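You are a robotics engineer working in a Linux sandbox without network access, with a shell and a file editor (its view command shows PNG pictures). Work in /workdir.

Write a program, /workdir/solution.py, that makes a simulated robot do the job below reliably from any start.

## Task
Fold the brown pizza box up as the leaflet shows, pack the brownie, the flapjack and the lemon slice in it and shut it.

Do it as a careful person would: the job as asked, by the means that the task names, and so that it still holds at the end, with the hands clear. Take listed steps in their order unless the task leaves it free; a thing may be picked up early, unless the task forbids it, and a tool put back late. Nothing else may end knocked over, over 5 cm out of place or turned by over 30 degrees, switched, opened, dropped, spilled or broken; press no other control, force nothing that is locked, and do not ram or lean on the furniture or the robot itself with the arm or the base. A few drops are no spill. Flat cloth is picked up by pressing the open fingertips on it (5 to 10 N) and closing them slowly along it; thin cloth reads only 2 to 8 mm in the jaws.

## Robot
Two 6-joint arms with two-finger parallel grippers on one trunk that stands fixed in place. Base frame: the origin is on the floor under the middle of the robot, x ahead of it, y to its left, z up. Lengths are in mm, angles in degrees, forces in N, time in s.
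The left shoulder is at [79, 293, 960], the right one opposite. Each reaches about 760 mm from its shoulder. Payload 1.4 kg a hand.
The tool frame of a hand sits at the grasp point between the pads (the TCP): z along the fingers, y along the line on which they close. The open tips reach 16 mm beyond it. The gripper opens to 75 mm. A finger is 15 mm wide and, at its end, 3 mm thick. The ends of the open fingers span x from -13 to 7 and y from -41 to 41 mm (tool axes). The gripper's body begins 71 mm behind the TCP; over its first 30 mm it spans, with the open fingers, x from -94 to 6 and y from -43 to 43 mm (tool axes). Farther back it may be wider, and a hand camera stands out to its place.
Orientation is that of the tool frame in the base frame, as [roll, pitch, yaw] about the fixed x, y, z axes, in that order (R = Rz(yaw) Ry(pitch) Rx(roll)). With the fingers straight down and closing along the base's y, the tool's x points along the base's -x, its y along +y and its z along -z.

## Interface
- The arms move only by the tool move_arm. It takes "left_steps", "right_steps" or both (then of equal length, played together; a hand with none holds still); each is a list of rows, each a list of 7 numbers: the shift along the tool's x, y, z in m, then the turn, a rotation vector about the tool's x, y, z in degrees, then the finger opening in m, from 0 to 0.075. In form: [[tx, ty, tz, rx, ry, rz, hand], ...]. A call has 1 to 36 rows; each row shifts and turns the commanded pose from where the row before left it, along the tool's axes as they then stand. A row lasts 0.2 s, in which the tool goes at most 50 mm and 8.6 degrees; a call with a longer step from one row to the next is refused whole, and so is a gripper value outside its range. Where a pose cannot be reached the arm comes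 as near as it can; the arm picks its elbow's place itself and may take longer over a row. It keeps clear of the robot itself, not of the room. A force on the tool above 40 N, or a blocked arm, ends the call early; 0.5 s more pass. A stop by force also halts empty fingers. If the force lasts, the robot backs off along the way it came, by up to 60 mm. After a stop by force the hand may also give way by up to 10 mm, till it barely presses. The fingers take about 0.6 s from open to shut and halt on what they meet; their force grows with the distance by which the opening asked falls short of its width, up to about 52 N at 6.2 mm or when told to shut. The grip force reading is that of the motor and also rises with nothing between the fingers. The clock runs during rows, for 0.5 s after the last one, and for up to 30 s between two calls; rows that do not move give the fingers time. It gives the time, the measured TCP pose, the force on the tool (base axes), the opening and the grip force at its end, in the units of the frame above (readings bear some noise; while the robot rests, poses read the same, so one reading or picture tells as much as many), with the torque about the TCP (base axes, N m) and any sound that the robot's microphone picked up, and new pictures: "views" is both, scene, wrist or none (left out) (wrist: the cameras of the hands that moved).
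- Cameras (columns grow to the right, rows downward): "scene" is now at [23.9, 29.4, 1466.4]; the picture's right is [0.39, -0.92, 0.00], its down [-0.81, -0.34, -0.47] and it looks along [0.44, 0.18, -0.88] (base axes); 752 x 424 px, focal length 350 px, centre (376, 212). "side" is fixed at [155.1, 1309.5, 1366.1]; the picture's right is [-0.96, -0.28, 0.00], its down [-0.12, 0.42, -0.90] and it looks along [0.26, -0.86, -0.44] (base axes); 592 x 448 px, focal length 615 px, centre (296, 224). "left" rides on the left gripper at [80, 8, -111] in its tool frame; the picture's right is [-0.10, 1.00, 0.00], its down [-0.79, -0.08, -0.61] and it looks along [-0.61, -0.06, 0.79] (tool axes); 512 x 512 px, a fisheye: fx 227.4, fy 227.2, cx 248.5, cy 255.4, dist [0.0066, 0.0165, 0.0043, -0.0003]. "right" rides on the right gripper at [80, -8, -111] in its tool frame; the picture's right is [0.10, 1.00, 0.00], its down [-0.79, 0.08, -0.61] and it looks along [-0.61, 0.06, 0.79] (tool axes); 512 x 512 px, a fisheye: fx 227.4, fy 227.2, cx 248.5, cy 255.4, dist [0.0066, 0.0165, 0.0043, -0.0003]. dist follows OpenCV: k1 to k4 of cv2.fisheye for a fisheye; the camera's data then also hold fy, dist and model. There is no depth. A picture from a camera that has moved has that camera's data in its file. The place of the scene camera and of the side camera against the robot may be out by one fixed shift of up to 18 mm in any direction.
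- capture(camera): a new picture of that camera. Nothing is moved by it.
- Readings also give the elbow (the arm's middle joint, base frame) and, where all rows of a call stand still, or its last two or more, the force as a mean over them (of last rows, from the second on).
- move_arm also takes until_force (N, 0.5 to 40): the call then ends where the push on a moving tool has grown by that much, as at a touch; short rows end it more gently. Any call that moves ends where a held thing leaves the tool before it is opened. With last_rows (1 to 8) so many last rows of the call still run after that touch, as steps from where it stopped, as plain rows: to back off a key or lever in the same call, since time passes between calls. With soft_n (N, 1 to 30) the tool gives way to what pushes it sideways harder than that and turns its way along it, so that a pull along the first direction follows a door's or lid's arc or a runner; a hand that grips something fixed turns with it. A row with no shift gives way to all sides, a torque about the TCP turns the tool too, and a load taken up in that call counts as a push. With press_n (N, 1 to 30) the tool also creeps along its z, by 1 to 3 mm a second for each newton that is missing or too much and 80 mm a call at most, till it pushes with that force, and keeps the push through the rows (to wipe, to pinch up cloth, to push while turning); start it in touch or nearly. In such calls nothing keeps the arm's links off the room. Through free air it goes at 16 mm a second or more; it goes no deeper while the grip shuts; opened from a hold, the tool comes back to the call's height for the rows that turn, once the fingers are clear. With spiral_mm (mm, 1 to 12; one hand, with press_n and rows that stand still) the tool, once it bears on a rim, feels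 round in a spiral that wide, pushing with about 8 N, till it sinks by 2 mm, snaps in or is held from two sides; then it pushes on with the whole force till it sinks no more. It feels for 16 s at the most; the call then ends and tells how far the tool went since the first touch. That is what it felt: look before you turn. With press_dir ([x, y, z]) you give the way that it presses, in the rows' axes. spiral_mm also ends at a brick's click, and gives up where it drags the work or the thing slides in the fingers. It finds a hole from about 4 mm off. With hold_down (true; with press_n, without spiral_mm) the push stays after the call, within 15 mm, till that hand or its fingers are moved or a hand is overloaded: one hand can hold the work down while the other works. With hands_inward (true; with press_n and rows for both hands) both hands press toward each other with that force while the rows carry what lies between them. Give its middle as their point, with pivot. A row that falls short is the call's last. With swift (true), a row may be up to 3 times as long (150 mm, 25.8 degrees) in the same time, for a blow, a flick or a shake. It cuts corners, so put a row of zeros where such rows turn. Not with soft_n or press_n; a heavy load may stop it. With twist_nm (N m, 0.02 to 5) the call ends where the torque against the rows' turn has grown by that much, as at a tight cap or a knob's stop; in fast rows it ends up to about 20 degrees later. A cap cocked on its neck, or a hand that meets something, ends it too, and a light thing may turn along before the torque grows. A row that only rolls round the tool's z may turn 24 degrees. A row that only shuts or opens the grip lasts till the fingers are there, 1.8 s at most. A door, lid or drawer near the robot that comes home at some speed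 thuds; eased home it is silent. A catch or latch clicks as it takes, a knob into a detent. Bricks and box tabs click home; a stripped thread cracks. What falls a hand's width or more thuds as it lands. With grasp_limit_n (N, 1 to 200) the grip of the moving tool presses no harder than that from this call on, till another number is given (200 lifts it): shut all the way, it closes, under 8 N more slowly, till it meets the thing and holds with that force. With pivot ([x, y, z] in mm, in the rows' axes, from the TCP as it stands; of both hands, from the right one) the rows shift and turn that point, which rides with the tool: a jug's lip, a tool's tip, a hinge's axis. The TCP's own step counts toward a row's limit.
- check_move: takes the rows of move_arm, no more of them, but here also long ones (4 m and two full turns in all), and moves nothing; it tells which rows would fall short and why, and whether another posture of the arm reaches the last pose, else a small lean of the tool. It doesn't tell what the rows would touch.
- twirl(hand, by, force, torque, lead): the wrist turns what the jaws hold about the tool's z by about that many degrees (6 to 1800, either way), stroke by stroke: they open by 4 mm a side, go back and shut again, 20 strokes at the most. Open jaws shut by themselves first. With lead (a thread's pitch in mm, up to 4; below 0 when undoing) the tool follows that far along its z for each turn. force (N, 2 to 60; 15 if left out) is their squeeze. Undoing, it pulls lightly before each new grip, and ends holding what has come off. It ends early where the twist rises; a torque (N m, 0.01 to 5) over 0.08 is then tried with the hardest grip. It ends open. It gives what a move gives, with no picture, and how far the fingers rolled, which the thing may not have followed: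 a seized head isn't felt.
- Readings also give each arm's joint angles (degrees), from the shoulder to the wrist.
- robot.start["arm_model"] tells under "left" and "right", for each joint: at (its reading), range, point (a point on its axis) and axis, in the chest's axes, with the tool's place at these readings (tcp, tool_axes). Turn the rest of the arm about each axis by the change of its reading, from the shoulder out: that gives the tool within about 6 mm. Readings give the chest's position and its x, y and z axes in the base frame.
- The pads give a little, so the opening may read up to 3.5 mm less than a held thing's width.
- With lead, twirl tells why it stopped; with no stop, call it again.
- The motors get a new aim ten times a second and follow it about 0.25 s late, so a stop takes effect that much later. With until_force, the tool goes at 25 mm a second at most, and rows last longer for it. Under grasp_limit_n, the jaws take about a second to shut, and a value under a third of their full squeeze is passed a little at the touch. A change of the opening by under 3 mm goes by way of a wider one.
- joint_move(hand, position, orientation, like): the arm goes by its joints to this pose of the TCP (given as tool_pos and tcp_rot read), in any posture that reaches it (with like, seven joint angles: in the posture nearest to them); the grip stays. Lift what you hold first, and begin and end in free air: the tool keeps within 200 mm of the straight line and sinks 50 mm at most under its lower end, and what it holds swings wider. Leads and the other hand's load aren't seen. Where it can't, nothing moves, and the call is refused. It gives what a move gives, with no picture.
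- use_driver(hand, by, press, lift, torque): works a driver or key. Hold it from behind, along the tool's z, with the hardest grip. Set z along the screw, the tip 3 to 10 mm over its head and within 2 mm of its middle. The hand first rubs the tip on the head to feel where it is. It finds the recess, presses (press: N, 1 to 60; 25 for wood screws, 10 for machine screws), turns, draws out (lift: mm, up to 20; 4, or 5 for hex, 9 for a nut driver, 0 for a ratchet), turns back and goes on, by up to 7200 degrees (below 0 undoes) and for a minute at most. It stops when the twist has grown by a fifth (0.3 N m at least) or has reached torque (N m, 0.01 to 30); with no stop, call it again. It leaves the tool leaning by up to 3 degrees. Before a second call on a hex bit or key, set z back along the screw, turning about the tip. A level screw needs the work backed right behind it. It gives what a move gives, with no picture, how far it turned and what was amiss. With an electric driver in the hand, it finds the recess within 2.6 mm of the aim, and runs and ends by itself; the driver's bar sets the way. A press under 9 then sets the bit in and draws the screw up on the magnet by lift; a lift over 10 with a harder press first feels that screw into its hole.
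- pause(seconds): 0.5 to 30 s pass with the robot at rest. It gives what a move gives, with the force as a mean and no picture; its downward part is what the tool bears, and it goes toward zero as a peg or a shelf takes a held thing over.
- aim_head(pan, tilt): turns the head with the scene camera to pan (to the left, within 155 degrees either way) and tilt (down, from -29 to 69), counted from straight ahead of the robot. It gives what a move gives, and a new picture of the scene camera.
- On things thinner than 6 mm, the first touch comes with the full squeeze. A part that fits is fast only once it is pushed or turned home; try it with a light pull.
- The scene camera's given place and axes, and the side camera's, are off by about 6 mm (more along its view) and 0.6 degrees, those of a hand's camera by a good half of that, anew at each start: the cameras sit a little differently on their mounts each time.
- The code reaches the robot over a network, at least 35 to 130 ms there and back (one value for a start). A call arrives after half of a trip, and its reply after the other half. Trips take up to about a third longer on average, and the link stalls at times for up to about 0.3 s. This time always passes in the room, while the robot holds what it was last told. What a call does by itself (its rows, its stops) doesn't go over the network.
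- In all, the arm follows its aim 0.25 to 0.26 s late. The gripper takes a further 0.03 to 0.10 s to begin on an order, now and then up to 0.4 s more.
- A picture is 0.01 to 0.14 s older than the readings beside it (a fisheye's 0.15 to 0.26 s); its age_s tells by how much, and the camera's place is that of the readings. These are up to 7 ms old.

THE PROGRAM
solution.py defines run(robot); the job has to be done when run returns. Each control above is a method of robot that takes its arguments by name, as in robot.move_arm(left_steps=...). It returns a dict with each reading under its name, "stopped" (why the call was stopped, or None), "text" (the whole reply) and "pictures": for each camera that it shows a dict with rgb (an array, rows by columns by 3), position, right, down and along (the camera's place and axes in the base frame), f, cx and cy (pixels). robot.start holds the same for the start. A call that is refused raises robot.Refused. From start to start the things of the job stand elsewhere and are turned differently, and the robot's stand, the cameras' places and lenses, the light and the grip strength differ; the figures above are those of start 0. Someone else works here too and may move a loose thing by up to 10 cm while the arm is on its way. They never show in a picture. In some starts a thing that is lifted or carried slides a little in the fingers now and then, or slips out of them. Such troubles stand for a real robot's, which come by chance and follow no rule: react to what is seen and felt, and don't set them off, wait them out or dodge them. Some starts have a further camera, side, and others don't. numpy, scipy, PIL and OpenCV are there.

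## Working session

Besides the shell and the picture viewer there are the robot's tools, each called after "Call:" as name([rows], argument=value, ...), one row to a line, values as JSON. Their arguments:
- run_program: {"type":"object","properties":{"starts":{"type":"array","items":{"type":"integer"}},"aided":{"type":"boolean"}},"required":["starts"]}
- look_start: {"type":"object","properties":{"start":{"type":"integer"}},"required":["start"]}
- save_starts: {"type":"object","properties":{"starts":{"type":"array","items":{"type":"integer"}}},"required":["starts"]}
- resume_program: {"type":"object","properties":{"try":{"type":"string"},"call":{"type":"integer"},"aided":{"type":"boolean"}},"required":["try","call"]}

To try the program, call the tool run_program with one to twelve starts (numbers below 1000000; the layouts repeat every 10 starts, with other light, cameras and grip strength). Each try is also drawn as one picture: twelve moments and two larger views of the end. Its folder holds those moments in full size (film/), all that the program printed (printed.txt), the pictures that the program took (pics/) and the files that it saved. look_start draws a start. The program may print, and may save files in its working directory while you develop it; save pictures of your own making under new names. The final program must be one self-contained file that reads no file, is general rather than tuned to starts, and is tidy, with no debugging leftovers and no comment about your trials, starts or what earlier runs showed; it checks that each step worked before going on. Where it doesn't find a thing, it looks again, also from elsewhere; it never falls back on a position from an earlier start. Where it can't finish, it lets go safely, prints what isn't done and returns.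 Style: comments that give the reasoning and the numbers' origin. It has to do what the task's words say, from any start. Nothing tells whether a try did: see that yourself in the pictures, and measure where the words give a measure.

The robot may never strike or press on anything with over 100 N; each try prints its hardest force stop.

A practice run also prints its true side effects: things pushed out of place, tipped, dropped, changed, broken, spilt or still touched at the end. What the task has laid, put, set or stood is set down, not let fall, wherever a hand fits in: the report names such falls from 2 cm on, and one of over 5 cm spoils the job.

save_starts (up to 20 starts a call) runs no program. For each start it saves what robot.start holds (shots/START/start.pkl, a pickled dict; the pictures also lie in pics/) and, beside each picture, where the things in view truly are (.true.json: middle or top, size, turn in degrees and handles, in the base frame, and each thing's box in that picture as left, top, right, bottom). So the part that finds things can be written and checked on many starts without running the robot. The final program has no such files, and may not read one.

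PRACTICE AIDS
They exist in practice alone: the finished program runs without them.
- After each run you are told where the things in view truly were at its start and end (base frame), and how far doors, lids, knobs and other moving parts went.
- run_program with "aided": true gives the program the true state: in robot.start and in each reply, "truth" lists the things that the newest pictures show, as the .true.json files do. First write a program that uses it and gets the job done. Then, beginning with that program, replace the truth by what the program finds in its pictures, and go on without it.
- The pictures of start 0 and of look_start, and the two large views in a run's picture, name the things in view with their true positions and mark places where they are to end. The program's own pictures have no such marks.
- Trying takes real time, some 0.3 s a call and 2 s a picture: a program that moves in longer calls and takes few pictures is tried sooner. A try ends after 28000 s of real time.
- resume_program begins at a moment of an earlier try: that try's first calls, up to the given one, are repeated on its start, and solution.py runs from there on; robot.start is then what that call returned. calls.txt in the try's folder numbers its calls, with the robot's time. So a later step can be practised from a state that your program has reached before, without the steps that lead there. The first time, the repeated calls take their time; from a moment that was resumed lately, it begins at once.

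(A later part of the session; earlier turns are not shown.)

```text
truly, at the end (base frame, mm): brown pizza box middle [445.0, 85.0, 741.0], turned 6.0 degrees; brownie middle [438.0, 146.0, 753.0], turned 1.0 degrees; brown pizza box inside top [445.0, 87.0, 743.0], turned 6.0 degrees; flapjack middle [444.0, 36.0, 753.0], turned 8.0 degrees; lemon slice middle [433.0, 86.0, 753.0], turned 6.0 degrees; brown pizza box left back ear middle [373.0, 171.0, 768.0], turned to 90.3 degrees (shut 90.0, open 0.0); brown pizza box back wall middle [435.0, 182.0, 768.0], turned to 89.5 degrees (shut 90.0, open 0.0); brown pizza box right back ear middle [497.0, 185.0, 768.0], turned to 89.6 degrees (shut 90.0, open 0.0); brown pizza box lid middle [445.0, 91.0, 791.0], turned to 92.5 degrees (shut 90.0, open 0.0); brown pizza box left lid wing middle [358.0, 79.0, 770.0], turned to 89.2 degrees (shut 90.0, open 0.0); brown pizza box left side middle [354.0, 76.0, 768.0], turned to 89.5 degrees (shut 90.0, open 0.0); brown pizza box right lid wing middle [532.0, 97.0, 770.0], turned to 88.7 degrees (shut 90.0, open 0.0); brown pizza box right side middle [536.0, 95.0, 768.0], turned to 89.5 degrees (shut 90.0, open 0.0); brown pizza box wall top middle [455.0, -8.0, 795.0], turned to 80.9 degrees (shut 90.0, open 0.0); brown pizza box left front ear middle [393.0, -14.0, 768.0], turned to 89.6 degrees (shut 90.0, open 0.0); brown pizza box lid flap middle [454.0, 0.0, 766.0], turned to 87.6 degrees (shut 90.0, open 0.0)
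truly, parts that move: brown pizza box left front ear turns from 90 (shut) to 0 (open) degrees: -0 at the start, -15 to 150.6 on the way, 89.6 at the end; brown pizza box inner wall turns from 90 (shut) to 0 (open) degrees: -0 at the start, -0 to 110 on the way, 98.3 at the end; brown pizza box left side turns from 90 (shut) to 0 (open) degrees: 0 at the start, 0 to 141.9 on the way, 89.5 at the end; brown pizza box wall top turns from 90 (shut) to 0 (open) degrees: -0 at the start, -0.4 to 98.3 on the way, 80.9 at the end; brown pizza box front wall turns from 90 (shut) to 0 (open) degrees: -0 at the start, -0.1 to 90.6 on the way, 89.5 at the end; brown pizza box left back ear turns from 90 (shut) to 0 (open) degrees: 0 at the start, -15 to 157 on the way, 90.3 at the end; brown pizza box back wall turns from 90 (shut) to 0 (open) degrees: -0 at the start, -2.5 to 90.5 on the way, 89.5 at the end; brown pizza box right front ear turns from 90 (shut) to 0 (open) degrees: -0 at the start, -23.5 to 149.5 on the way, 89.6 at the end
locking the front wall: INDUCED 30.0
The box is folded, packed and shut.

start 85: the program ran to its end; ended at 1092 s after 504 calls; force stops 0; side effects: none; picture: runs/080_start85/film.png
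truly, at the start (base frame, mm): brown pizza box middle [479.0, 292.0, 741.0], turned 21.0 degrees; brownie middle [408.0, -150.0, 750.0], turned -4.0 degrees; brown pizza box inside top [479.0, 294.0, 743.0], turned 21.0 degrees; flapjack middle [396.0, -24.0, 750.0], turned -55.0 degrees; lemon slice middle [528.0, -44.0, 750.0], turned 160.0 degrees; brown pizza box left side middle [369.0, 250.0, 741.0], turned to 0.0 degrees (shut 90.0, open 0.0); brown pizza box left front ear middle [413.0, 135.0, 741.0], turned to -0.0 degrees (shut 90.0, open 0.0); brown pizza box left back ear middle [325.0, 364.0, 741.0], turned to 0.0 degrees (shut 90.0, open 0.0); brown pizza box front wall middle [523.0, 177.0, 741.0], turned to -0.0 degrees (shut 90.0, open 0.0); brown pizza box back wall middle [435.0, 407.0, 741.0], turned to -0.0 degrees (shut 90.0, open 0.0); brown pizza box wall top middle [534.0, 149.0, 741.0], turned to -0.0 degrees (shut 90.0, open 0.0); brown pizza box inner wall middle [544.0, 121.0, 741.0], turned to -0.0 degrees (shut 90.0, open 0.0); brown pizza box left lid wing middle [291.0, 482.0, 741.0], turned to 0.0 degrees (shut 90.0, open 0.0); brown pizza box right side middle [590.0, 334.0, 741.0], turned to 0.0 degrees (shut 90.0, open 0.0); brown pizza box lid middle [393.0, 517.0, 741.0], turned to 0.0 degrees (shut 90.0, open 0.0); brown pizza box right front ear middle [633.0, 220.0, 741.0], turned to -0.0 degrees (shut 90.0, open 0.0)
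truly, at the end (base frame, mm): brown pizza box middle [426.0, 86.0, 741.0], turned 6.0 degrees; brownie middle [416.0, 93.0, 753.0], turned 5.0 degrees; brown pizza box inside top [426.0, 87.0, 743.0], turned 6.0 degrees; flapjack middle [411.0, 145.0, 753.0], turned -177.0 degrees; lemon slice middle [414.0, 35.0, 753.0], turned -173.0 degrees; brown pizza box left back ear middle [355.0, 172.0, 768.0], turned to 89.5 degrees (shut 90.0, open 0.0); brown pizza box back wall middle [417.0, 182.0, 768.0], turned to 88.9 degrees (shut 90.0, open 0.0); brown pizza box right back ear middle [479.0, 185.0, 768.0], turned to 89.5 degrees (shut 90.0, open 0.0); brown pizza box lid middle [426.0, 92.0, 791.0], turned to 93.1 degrees (shut 90.0, open 0.0); brown pizza box left lid wing middle [339.0, 80.0, 770.0], turned to 89.4 degrees (shut 90.0, open 0.0); brown pizza box left side middle [335.0, 76.0, 768.0], turned to 89.5 degrees (shut 90.0, open 0.0); brown pizza box right lid wing middle [513.0, 98.0, 770.0], turned to 89.2 degrees (shut 90.0, open 0.0); brown pizza box right side middle [518.0, 95.0, 768.0], turned to 89.5 degrees (shut 90.0, open 0.0); brown pizza box wall top middle [436.0, -7.0, 795.0], turned to 79.4 degrees (shut 90.0, open 0.0); brown pizza box left front ear middle [374.0, -13.0, 768.0], turned to 89.6 degrees (shut 90.0, open 0.0); brown pizza box lid flap middle [435.0, 1.0, 766.0], turned to 86.9 degrees (shut 90.0, open 0.0)
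truly, parts that move: brown pizza box left side turns from 90 (shut) to 0 (open) degrees: 0 at the start, 0 to 145.5 on the way, 89.5 at the end; brown pizza box left front ear turns from 90 (shut) to 0 (open) degrees: -0 at the start, -25.8 to 144.8 on the way, 89.6 at the end; brown pizza box left back ear turns from 90 (shut) to 0 (open) degrees: 0 at the start, -25.7 to 156.4 on the way, 89.5 at the end; brown pizza box front wall turns from 90 (shut) to 0 (open) degrees: -0 at the start, -0.7 to 90.6 on the way, 89.6 at the end; brown pizza box back wall turns from 90 (shut) to 0 (open) degrees: -0 at the start, -1.4 to 90.5 on the way, 88.9 at the end; brown pizza box wall top turns from 90 (shut) to 0 (open) degrees: -0 at the start, -0.4 to 97.2 on the way, 79.4 at the end; brown pizza box inner wall turns from 90 (shut) to 0 (open) degrees: -0 at the start, -0 to 110.2 on the way, 99.7 at the end; brown pizza box left lid wing turns from 90 (shut) to 0 (open) degrees: 0 at the start, -0.3 to 151.1 on the way, 89.4 at the end
The box is folded, packed and shut.
```

```bash
cd /workdir; f() { ./lg $1 200 | awk '/MARK M call/,/MARK K9/' | grep -vE 'settle|fit |confirm' | sed -E 's/(look [^e]*err [^]]*\]).*/\1/; s/ F \[.*//; s/ \(the readings.*//; s/; the commanded.*//' | cut -c1-130; }; f 080_start64 | tail -n +12 | head -42; echo ======; f 080_start70 | tail -12
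```

```text
V 359 hover brownie [322.6 -158.7 -40.9] err [-7. 1.4 0.5]
 364 round r at [-165.7 -114.4 5.8] miss [-0.1 -0. -0.7]
 365 cake grip 16 gap 39.6 tips [-183.3 -123.8 4.8] [-148.2 -105.5 4.8]
 # 367 [stopped in row 11 (right hand) the held thing left the tool
!! packing the brownie a move was cut short stopped in row 11 (right hand) the held thing left the tool
V 372 look [425.7 14. 21.] err [0. -4.7 -0.6]
 cake flapjack 0.82
V 373 inside flapjack [400.3 70.2 17.4] err [1.1 -2.9 -1.2]
 cake brownie 0.17
 cake brownie 0.57
 cake lemon slice 0.87
V 375 found brownie [360.6 -126.3 -67.9] err [-2.1 0.7 -1.5]
V 375 found lemon slice [593.8 -134.6 -52.1] err [-2.1 -3. 0.3]
 cake brownie 0.59
V 377 hover brownie [359.9 -129.4 -67.1] err [-2.9 -2.3 -0.7]
 381 drawn r at [-121.4 -153.5 22.] miss [-1.5 -13.1 2.5]
V 384 look [424.4 17.6 21.7] err [-1.3 -1.2 0.1]
 cake flapjack 0.80
V 385 inside flapjack [398.1 73.7 18.1] err [-1.1 0.6 -0.5]
 cake brownie 0.15
 cake brownie 0.56
 cake lemon slice 0.87
V 387 found brownie [361.1 -128.4 -67.8] err [-1.7 0.6 -1.4]
V 387 found lemon slice [593.7 -134.6 -52.2] err [-2.2 -3. 0.2]
 cake brownie 0.58
V 389 hover brownie [359.6 -130.2 -67.2] err [-3.2 -1.1 -0.8]
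 394 drawn r at [-119.4 -146.3 22.5] miss [-1.3 -13. 3.]
V 397 look [424.2 17.9 21.7] err [-1.5 -0.9 0.1]
 cake flapjack 0.79
V 398 inside flapjack [397.9 74.1 17.9] err [-1.3 1.1 -0.7]
 cake brownie 0.15
 cake brownie 0.57
 cake lemon slice 0.86
V 400 found brownie [361.1 -128.4 -67.7] err [-1.7 0.7 -1.3]
V 400 found lemon slice [593.8 -134.6 -52.2] err [-2.2 -3. 0.2]
 cake brownie 0.55
V 402 hover brownie [359.8 -130.5 -67.] err [-3. -1.4 -0.6]
 408 drawn r at [-118.5 -145.8 23.5] miss [-0.4 -12.2 4.]
V 411 look [424.7 18.1 21.8] err [-1. -0.7 0.2]
 cake flapjack 0.80
V 412 inside flapjack [398.2 74.4 17.7] err [-0.9 1.4 -0.9]
 cake brownie 0.14
======
 436 round r at [8.5 -254.8 5.1] miss [3.3 -0.3 -1.5]
 437 cake grip 12.3 gap 40.2 tips [20.6 -270.1 2.8] [-5.1 -239.2 2.6]
 # 439 [stopped in row 11 (right hand) the held thing left the tool
!! packing the lemon slice a move was cut short stopped in row 11 (right hand) the held thing left the tool
V 444 look [414.6 21. 22.4] err [-1.2 -2.2 -0.8]
 cake brownie 0.71
V 445 inside brownie [365.6 68. 42.4] err [-3.9 -0.9 7.2]
 cake flapjack 0.04
 cake lemon slice 0.85
V 445 inside lemon slice [451.3 -22.4 15.3] err [16.2 1.6 -0.8]
== MARK M1 call 445 t 1043.5
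== MARK K9 call 445 t 1043.5
```

```bash
cd /workdir; f() { ./lg $1 400 | awk '/MARK M call/,/MARK K10/' | grep -vE 'settle|fit |confirm|push \[' | sed -E 's/(look [^e]*err [^]]*\]).*/\1/; s/ F \[.*//; s/ \(the readings.*//; s/; the commanded.*//' | cut -c1-${2:-130}; }; f 080_start72 | grep -A34 -m1 'hover lemon' ; echo ======; f 080_start65 330 | grep -B5 -A3 -m1 '##'
```

```text
V 404 hover lemon slice [669.5 -290.2 -89.5] err [2.2 -5.2 -0.8]
 410 drawn r at [-30.3 -329.3 21.] miss [-2.5 3.7 -0.]
V 413 look [414.2 32.6 21.5] err [-5.3 12. -0.7]
 cake flapjack 0.79
V 414 inside flapjack [393.2 77.6 17.1] err [-0.1 1.5 -0.2]
 cake brownie 0.61
V 414 inside brownie [428.2 -31.4 21.5] err [4.5 0.9 -0.7]
 cake lemon slice 0.00
 cake lemon slice 0.80
V 416 found lemon slice [502.8 -284.7 -88.1] err [-2.4 -0.1 -0.3]
 cake lemon slice 0.80
V 418 hover lemon slice [502.6 -284.5 -88.6] err [-2.5 0.1 -0.8]
 425 round r at [-33.4 -341.6 7.9] miss [4.8 -2.9 1.3]
 426 cake grip 11.7 gap 40.2 tips [-14.8 -349.7 8.9] [-52.5 -335.7 8.2]
 # 427 [stopped in row 8 (right hand) the held thing left the tool
!! packing the lemon slice a move was cut short stopped in row 8 (right hand) the held thing left the tool
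V 432 look [413.9 31.1 21.2] err [-5.7 10.5 -1.]
 cake flapjack 0.78
V 433 inside flapjack [393. 76.6 15.5] err [-0.3 0.5 -1.8]
 cake brownie 0.62
V 433 inside brownie [421.9 -35.9 21.2] err [-1.8 -3.6 -1.]
 cake lemon slice 0.00
 cake lemon slice 0.80
V 435 found lemon slice [501.9 -285.6 -88.4] err [-3.3 0. 0.3]
 cake lemon slice 0.81
V 437 hover lemon slice [502.2 -285.4 -88.9] err [-3. 0.2 -0.2]
 444 round r at [-35.2 -339.1 8.6] miss [1. -0.8 2.1]
 445 cake grip 14.7 gap 39.4 tips [-16.9 -346.7 10.7] [-53.9 -333. 10.4]
 slid -18
 454 laid grip 16.1 gap 39.5 tips [-26.5 -28.6 28.3] [-26.6 10.9 28.3]
!! packing the lemon slice something lies under the cake
 460 laid grip 15.4 gap 39.4 tips [-21.8 -329.6 8.2] [-58.8 -316.1 8.4]
V 466 look [418.9 18.9 21.6] err [-0.6 -1.8 -0.7]
 cake flapjack 0.80
V 467 inside flapjack [393.4 75.8 16.9] err [0.1 -0.3 -0.4]
======
== MARK M call 362 t 854.6
 cake flapjack 0.79
V 364 hover flapjack [348.3 -233. -0.8] err [-2.3 -1.4 -0.1]
 # 371 [stopped in row 3 (right hand) the force on the tool passed its limit at 42 N
 ## [left_tool_pos [276, 431.6, 976.4], left_contact_force [-0.9, -1.4, 0.2], left_finger_gap 74.9, left_joint angles [-31.3, 0.3, 0, 104.4, 69.7, 90.2, 0.2], right_tool_pos [338.9, -229.3, 777], right_contact_force [-1.3, -0.6, 5.8], right_finger_gap 63.9, right_joint angles [13.4, 20.8, 0, 130.5, 18, 92.9, 16.2]]
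!! packing the flapjack a move was cut short stopped in row 3 (right hand) the force on the tool passed its limit at 42 N
V 374 look [423.7 12.1 22.8] err [-1.3 -3.8 -0.5]
 cake flapjack 0.00
```

```bash
cd /workdir; ./lg 080_start64 150 | grep drawn | head -2; ./lg 080_start65 150 | grep -A14 -m1 'passed its limit' | grep -E '^V.*(found|hover)'; f() { ./lg $1 400 | awk '/MARK M call/,/MARK K10/' | grep -vE 'settle|cake [a-z ]+ 0|push \[' | sed -E 's/(look [^e]*err [^]]*\]).*/\1/; s/(lid \[[^e]*err [^]]*\]).*(back [-0-9]+\/[-0-9]* lid [-0-9]+\/[-0-9]*).*/\1 \2/; s/ F \[.*//; s/ \(the readings.*//; s/; the commanded.*//' | cut -c1-${2:-130}; }; f 080_start72 | awk '/V 466/,0' | grep -E '^V|!!|fit|cake grip|laid' | head -36; cd dev; python3 vv.py 080_start72 413 >/dev/null
```

```text
 381 drawn r at [-121.4 -153.5 22.] miss [-1.5 -13.1 2.5] F [3.8 -0.2 -1.9] gap 0
 394 drawn r at [-119.4 -146.3 22.5] miss [-1.3 -13. 3.] F [5.1 0.7 -1.5] gap 0
V 377 found flapjack [379.9 -204.1 -2.1] err [-3.5 -0.8 -1.4]
V 377 found brownie [400.7 -148.6 -5.4] err [-3.4 -0.4 -1.8]
V 377 found lemon slice [522. -164.3 -33.3] err [-4.1 -0.8 -1.6]
V 379 hover flapjack [378.9 -205.7 -1.2] err [-4.5 -2.4 -0.5]
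V 466 look [418.9 18.9 21.6] err [-0.6 -1.8 -0.7]
V 467 inside flapjack [393.4 75.8 16.9] err [0.1 -0.3 -0.4]
V 467 inside brownie [420.9 -36.1 21.6] err [-3.8 -3.9 -0.7]
V 469 found lemon slice [498. -282.9 -88.6] err [-3.1 -0.2 0.1]
V 471 hover lemon slice [498.2 -282.7 -89.] err [-3. -0. -0.3]
 476 cake grip 14.8 gap 0.2 tips [-39.8 -319.8 6.5] [-40. -319.7 6.5]
!! packing the lemon slice the fingers did not get the lemon slice across its width
 fit 352 490
V 482 look [418.5 19.4 21.6] err [-1. -1.3 -0.6]
V 483 inside flapjack [392.4 77.5 15.] err [-0.9 1.4 -2.3]
V 483 inside brownie [426.5 -32.6 21.6] err [1.8 -0.4 -0.6]
V 485 found lemon slice [427.1 -235. -88.3] err [-2. 0.2 0.5]
V 487 hover lemon slice [426.4 -234.8 -89.2] err [-2.7 0.4 -0.4]
 494 cake grip 13.9 gap 39.7 tips [-72.5 -256.6 7.8] [-109.7 -242.6 7.7]
 504 laid grip 14 gap 39.7 tips [-26.3 -15. 9.4] [-26.4 24.7 9.4]
 fit 398 540
V 509 look [418.1 20.9 22.] err [-1.4 0.2 -0.2]
V 510 inside flapjack [391.7 78.9 15.5] err [-1.6 2.8 -1.7]
V 510 inside brownie [426.1 -31.1 22.] err [1.4 1.1 -0.2]
V 510 inside lemon slice [408.9 23.7 21.8] err [0.4 4.3 -0.5]
 fit 429 515
 fit 429 515
V 524 lid [416.3 88.3 6.5] err [-1.7 -1.3 0.2] back 25/ lid 11/
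 fit 160 219
 fit 160 219
V 559 lid [418.3 85.1 5.7] err [-0.8 -0.6 -0.6] back 89/89 lid 94/93
!! shutting the lid the lid is stuck half shut
 fit 221 267
 fit 229 268
V 562 lid [418.3 83.8 5.7] err [-0.8 -1.8 -0.5] back 85/89 lid 94/93
```

View /workdir/tmp/a.png

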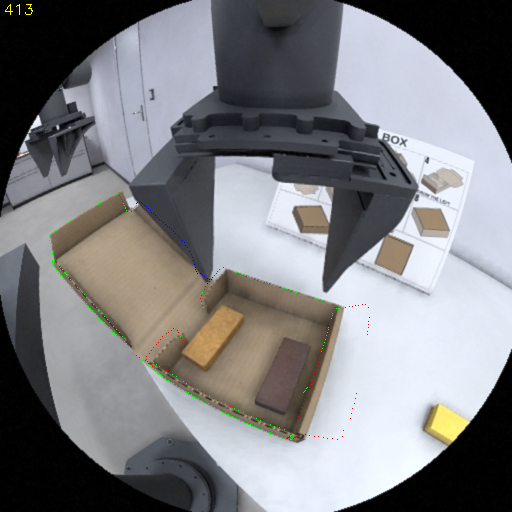

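```bash
cd /workdir; ./lg 080_start65 110 | grep -B7 -m1 'passed its limit'; g() { ./lg $1 330 | awk '/INDUCED/,/MARK K6/' | grep -E '^V|!!|^T|wall grip' | sed -E 's/ F \[.*//; s/be[+-] [-0-9]+\/[-0-9]* ?//g; s/side[+-] [-0-9]+\/[-0-9]* ?//g' | cut -c1-150; }; g 080_start72; echo; g 080_start73 | head -12; echo; ./lg 080_start79 200 | awk '/MARK wing-/,0' | grep -E '^V|!!|over' | sed -E 's/front 90.*(back [-0-9])/\1/; s/side\+[^w]*wing/wing/; s/side-[^w]*wing/wing/' | cut -c1-130 | head -8;  ./lg 080_start70 200 | awk '/MARK wing-/,/MARK K8/' | grep -E '^V|!!|over' | sed -E 's/front 90.*(back [-0-9])/\1/; s/side\+[^w]*wing/wing/; s/side-[^w]*wing/wing/' | cut -c1-110
```

```text
 cake flapjack 0.79
V 364 hover flapjack [348.3 -233. -0.8] err [-2.3 -1.4 -0.1]
 settle [-6.1 -3.3 -10.2]
 settle [4.3 -1. -0.3]
 settle [-8.2 1.4 -2.7]
 settle [-4.2 -0.9 12.4]
 settle [-5.6 -0.8 8.3]
 # 371 [stopped in row 3 (right hand) the force on the tool passed its limit at 42 N (the readings are from af
!! locking the front wall INDUCED high
V 231 look [428.6 117.1 4.6] err [1.2 -1.7 -0.6] front 88/90 top 871/77 inner 159/102 back -2/ lid 2/ fe+ 90/90 fe- 90/90 
 243 wall grip 57.3 gap 8.4 tips [-14.4 -100.5 19.1] [-14.4 -92.1 18.9]
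T 246 ([436, 106, 741], 4, 0) {front 90.3, top 77.6, inner 102.8}
T 248 ([436, 106, 741], 4, 0) {front 90.3, top 77.6, inner 102.8}
T 250 ([436, 106, 741], 4, 0) {front 90.3, top 78.5, inner 101.9}
T 252 ([436, 106, 741], 4, 0) {front 90.4, top 79.6, inner 100.8}
T 259 open ([435, 105, 741], 4, 0) {front 89.6, top 79.2, inner 99.9}
V 262 look [428.5 113.6 5.5] err [1. 0.8 0.2] front 88/90 top 871/79 inner 159/100 back 3/0 lid -4/0 fe+ 90/90 fe- 90/90 

!! locking the front wall INDUCED 120
V 210 look [414.4 132.1 0.7] err [2.8 -5.8 -0.5] front 54/52 top 26/53 inner 33/4 fe+ 91/88 fe- 73/85 
V 219 look [415. 122. 2.5] err [2.1 1. 0.3] front 49/49 top 25/51 inner 33/4 fe+ 82/88 fe- 66/85 
V 237 look [415.8 122.9 3.2] err [-0.1 0.8 0.] front 50/52 top 30/53 inner 33/5 fe+ 83/88 fe- 13/85 
V 255 look [417.7 127.6 3.1] err [-0.1 0.5 -0.] front 36/37 top 45/68 inner 33/5 fe+ 93/88 fe- 12/85 
V 264 look [419.4 113.7 2.8] err [2.3 0.6 0.7] front 35/36 top 43/68 inner 32/5 fe+ 93/88 fe- 13/85 
V 282 look [419.5 116.1 3.3] err [0.5 2.9 0.1] front 20/21 top 42/58 inner 32/2 fe+ 89/88 fe- 92/90 
V 294 look [417.8 114.4 2.7] err [-0.3 1.3 0.5] front 21/22 top 31/58 inner 31/2 fe+ 88/88 fe- 92/90 
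T 306 ([428, 102, 741], 1, 0) {front 81.1, top 3.3, inner -2.8}
T 311 let go ([428, 102, 741], 1, 0) {front 33.3, top 22.5, inner 1.1}
T 328 ([429, 129, 741], 1, 0) {top 144.5, inner 5.2}
T 330 ([429, 129, 741], 1, 0) {top 148.6, inner 5.3}

V 319 lid [434.5 93.2 -12.2] err [-1.8 2. -0.5] back 34/ lid 4/ flap 0/-1 wing+ 89/ wing- 89/89 rock
!! INDUCED deep
 326 over grip 54.1 gap 2.5 tips [-18.2 297.4 107.1] [-18.3 298.4 109.3] F [0.7 -3. 5.2]
V 332 lid [432.9 98.6 -12.3] err [-1.3 1.5 -0.6] back 20/18 lid 9/ flap 69/ wing+ 89/ wing- 89/89 ro
V 335 lid [436. 47.7 8.] err [-1.5 0.5 -0.2] back 17/16 lid 11/ flap 69/67 wing+ 89/ wing- 89/ rock 
V 349 lid [434.9 52.4 7.6] err [-0.5 0.2 0.4] back 92/ lid 87/ flap 40/0 wing+ 89/ wing- 89/89
V 352 lid [432.1 93.7 -11.1] err [-0.2 0.5 -0.4] back 86/31 lid 93/ flap 40/ wing+ 89/ wing- 89/89
!! folding the lids flap the left hand cannot reach [297. 252. 987.]
V 342 lid [435.7 93.3 -11.8] err [-3.1 0.4 -1.] back 36/ lid 2/ flap 0/-1 wing+ 89/ wing- 89/90 rock
!! INDUCED deep
 348 over grip 52 gap 2.2 tips [-20.2 298.1 111.7] [-20.2 298.9 113.7] F [1.4 -2.6 5.1]
V 354 lid [438.9 98.3 -11.6] err [-1. 2.3 -0.8] back 28/24 lid 3/ flap 72/ wing+ 89/ wing- 89/90 roc
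```

```bash
cd /workdir; ls; wc -l dev/*.py; cat mkall mkfinal; cat dev/z_dev.py
```

```text
__pycache__
dev
dev_bak_072
dev_bak_075
dev_bak_077
dev_bak_078
dev_bak_080
lg
mk
mkall
mkfinal
pics
runs
shots
solution.py
start0
sum
tmp
   309 dev/a_core.py
   156 dev/b_box.py
    19 dev/base0.py
   305 dev/c_see.py
   239 dev/d_job0.py
    12 dev/e.py
     7 dev/e2.py
    18 dev/e3.py
   445 dev/f_fold.py
     4 dev/g0.py
   267 dev/g_lid.py
    27 dev/geo.py
   299 dev/h_cake.py
    30 dev/i_run.py
    54 dev/kin.py
    15 dev/kin0.py
    22 dev/o1.py
    37 dev/o10.py
    29 dev/o11.py
    32 dev/o12.py
    30 dev/o13.py
    15 dev/o14.py
    22 dev/o15.py
    28 dev/o16.py
    17 dev/o17.py
    16 dev/o18.py
    15 dev/o19.py
    66 dev/o2.py
    17 dev/o20.py
    11 dev/o21.py
    32 dev/o3.py
    14 dev/o4.py
    19 dev/o5.py
    16 dev/o6.py
    17 dev/o7.py
    37 dev/o8.py
    23 dev/o9.py
    67 dev/plan.py
    10 dev/q_.py
     5 dev/sub.py
    14 dev/t1.py
    25 dev/t2.py
    28 dev/t3.py
    12 dev/t4.py
     6 dev/t5.py
     3 dev/t6.py
     8 dev/tr.py
    34 dev/util.py
    12 dev/v0.py
    11 dev/v1.py
    36 dev/v10.py
    12 dev/v11.py
    24 dev/v12.py
    19 dev/v2.py
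    11 dev/v3.py
    12 dev/v4.py
     9 dev/v5.py
    27 dev/v6.py
    10 dev/v7.py
    29 dev/v8.py
    11 dev/v9.py
    24 dev/vv.py
    11 dev/w1.py
     7 dev/w2.py
    21 dev/w3.py
   106 dev/z_dev.py
  3325 total
#!/bin/bash
cd /workdir/dev; ../mk "$@" f_fold.py g_lid.py h_cake.py i_run.py e.py
#!/bin/bash
cd /workdir/dev; cat a_core.py b_box.py c_see.py d_job0.py f_fold.py g_lid.py h_cake.py i_run.py | grep -v '#D$' > ../solution.py
cd ..; python3 -m py_compile solution.py && (python3 -m pyflakes solution.py 2>/dev/null; wc -l solution.py; grep -nE 'LOG|show\(|where\(self|fingers\(self|mark\(|keep\(|versus|gauge' solution.py)


import pickle, base64, traceback, time
np.set_printoptions(precision=1, suppress=True, linewidth=220, legacy='1.25')
_log = None
def LOG(*a):
    global _log
    if _log is None: _log = open('log.txt', 'w')
    print(*[round(float(x), 1) if isinstance(x, (float, np.floating)) else vec(*x) if isinstance(x, tuple) else x for x in a], file=_log, flush=True)
TRUE_NAMES = {'left side': 'side-', 'right side': 'side+', 'left front ear': 'front ear-', 'right front ear': 'front ear+',
              'left back ear': 'back ear-', 'right back ear': 'back ear+', 'front wall': 'front', 'wall top': 'top',
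              'inner wall': 'inner', 'back wall': 'back', 'lid': 'lid', 'lid flap': 'flap', 'left lid wing': 'wing-', 'right lid wing': 'wing+'}
class Counted:
    def __init__(s, robot, n):
        s._r, s.n, s.start, s.Refused, s.truth, s.fresh, s.truths = robot, n, robot.start, robot.Refused, {}, set(), {}
        s.take(robot.start)
    def take(s, r):
        if r.get('truth'):
            s.fresh = set()
            for t in r['truth']:
                n = t['name'].replace('brown pizza box', '').strip() or 'box'
                n = TRUE_NAMES.get(n, n); s.truth[n] = t; s.fresh.add(n)
    def __getattr__(s, k):
        f = getattr(s._r, k)
        def g(**a):
            r = f(**a); s.n += 1; s.take(r); s.pic = r.get('pictures')
            ex = [l for l in r['text'].split('\n') if not l.startswith(('left_', 'right_', 'time_s', 'chest', 'head', 'left joints', 'right joints'))]
            ex = [l for l in ex if not l.startswith('stops so far')]
            if ex and k == 'move_arm': LOG('   #', s.n, ex)
            if r.get('stopped') and 'held thing' not in r['stopped']: LOG('   ##', [l for l in r['text'].split('\n') if 'joint angles' in l or 'tool_pos' in l or 'contact_force' in l or 'gap' in l])
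            return r
        return g
FILM = False
STOP = 99
def show(j, tag='', cam=None, always=False):
    """logs the truth"""
    r = j.robot
    if not (FILM or always): return
    if cam: j.call('capture', camera=cam)
    b = r.truth.get('box')
    LOG('T', r.n, tag, b and (b['centre'], b['yaw'], b['tilt']).__repr__(), {n: t['now'] for n, t in r.truth.items() if 'now' in t and n in r.fresh and abs(t['now']) > .5 and (FILM or n in (('front', 'top', 'inner') if j.stage < 6 else ('back', 'lid', 'flap')))})
def where(j, h, tag=''):
    a = j.arms[h]
    LOG(' ', j.robot.n, tag, h[0], 'at', j.box.local(a.pose()[0]), 'miss', j.miss(h) @ j.box.R, 'F', a.force @ j.box.R, 'gap', a.opening)
def probe(j, h, t):
    a = j.arms[h]; where(j, h, t)
    LOG('        q', a.q, 'lag', a.told - a.q, 'turn', turn_of(a.pose()[1] @ a.aim[1].T) @ j.box.R, 'Rt', j.box.local(j.arms['right'].pose()[0]))
    show(j, '', 'side')
    if t > 100: show(j, '', 'right')
def plain(v):
    if isinstance(v, (Arm, Thing)): return ('OBJ', type(v).__name__, plain(v.__dict__))
    if isinstance(v, dict): return {k: plain(x) for k, x in v.items()}
    return v
def obj(v):
    if isinstance(v, tuple) and len(v) == 3 and isinstance(v[0], str) and v[0] == 'OBJ':
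        o = object.__new__(globals()[v[1]]); o.__dict__.update(obj(v[2]))
        if v[1] == 'Box': o.angles.setdefault('rock', o.__dict__.pop('rock', 0.0))
        return o
    if isinstance(v, dict): return {k: obj(x) for k, x in v.items()}
    return v
def mark(j, name):
    d = {k: v for k, v in j.__dict__.items() if k not in ('robot', 'last')}
    pickle.dump((j.robot.n, plain(d), j.robot.truth), open('mark_%s.pkl' % name.replace(' ', '_'), 'wb'))
    LOG('== MARK', name, 'call', j.robot.n, 't', j.last['time_s'])
def keep(j, view, cam):
    r = j.robot
    pickle.dump((cam, view.p, view.R, {k: cv2.imencode('.png', np.ascontiguousarray(v))[1] if k == 'rgb' else v for k, v in r.pic[cam].items()}, plain(j.box), plain(j.cakes), {n: r.truth[n] for n in r.fresh}, getattr(j, 'gauge', None)), open('view_%03d.pkl' % r.n, 'wb'))
def gauge(j):
    t = j.robot.truth.get('box')
    if t:
        j.gauge = (j.box.place.copy(), vec(*t['centre'][:2], t['yaw']))
        LOG('gauge', j.gauge[0] - j.gauge[1], 'edges', j.edge, j.end, 'scene', j.scene is not None, 'fingers', *[a.fingers for a in j.arms.values()])
def true_place(g, t):
    a, b = g
    return vec(*(a[:2] + turn(UP * (a[2] - b[2]))[:2, :2] @ (t['centre'][:2] - b[:2])), t['yaw'] + a[2] - b[2])
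def versus(j, tag, cake=None):
    r = j.robot
    if cake is not None:
        e = (cake.place - true_place(j.gauge, r.truth[cake.name]) + (0, 0, 90)) if cake.name in r.fresh else None
        LOG('V', r.n, tag, cake.name, cake.place, 'err', None if e is None else vec(e[0], e[1], e[2] % 180 - 90)); return
    LOG('V', r.n, tag, j.box.place, 'err', j.box.place - true_place(j.gauge, r.truth['box']) if 'box' in r.fresh else None,
        ' '.join('%s %.0f/%s' % (n.replace('back ear', 'be').replace('front ear', 'fe'), a, round(r.truth[n]['now']) if n in r.fresh else '') for n, a in j.box.angles.items() if abs(a) > 1 or n in r.fresh and abs(r.truth[n]['now']) > 1))
def make(cls, robot):
    if RESUME is None: return cls(Counted(robot, 0))
    n, d, truth = pickle.loads(base64.b64decode(RESUME[min(RESUME, key=lambda t: abs(t - robot.start['time_s']))]))
    j = cls(Counted(robot, n)); j.__dict__.update(obj(d))
    if 'longer' in d: j.edge, j.end, j.gauge = 245, -360, (vec(415 - 5.3, 106.6, .65), vec(415, 100, 0))
    j.robot.truth = {**truth, **j.robot.truth}
    return j
def fingers(j, h, tag):
    a = j.arms[h]; p, R = a.pose(); b = j.box; o = R[:, 1] * a.opening / 2
    LOG('  ', j.robot.n, tag, 'grip', j.last[h + '_grasp_force'], 'gap', a.opening, 'tips', b.local(p - o), b.local(p + o), 'F', a.force @ b.R)

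BOXES = [[458,228],[496,136],[497,46],[457,71],[388.55,132.87],[479,292],[492,44],[444,280],[457,251],[522,115]]
INDUCE = {0: 'deep', 9: 'deep', 2: 'high', 3: 120, 1: 30}
_did = []
def induced(j, tag):
    try: induce(j, tag)
    except Failed: LOG('!! INDUCED', tag); return True
def induce(j, tag):
    for t in j.robot.start.get('truth') or ():
        if t['name'] == 'brown pizza box' and RESUME is None:
            L = int(np.argmin(np.linalg.norm(np.array(BOXES) - t['centre'][:2], axis=1)))
            if INDUCE.get(L) == tag and not _did:
                if tag == 'drop': j.play({'right': [(j.arms['right'].told, 50.0)]}, rest=3)
                _did.append(1); raise Failed('INDUCED %s' % tag)
```

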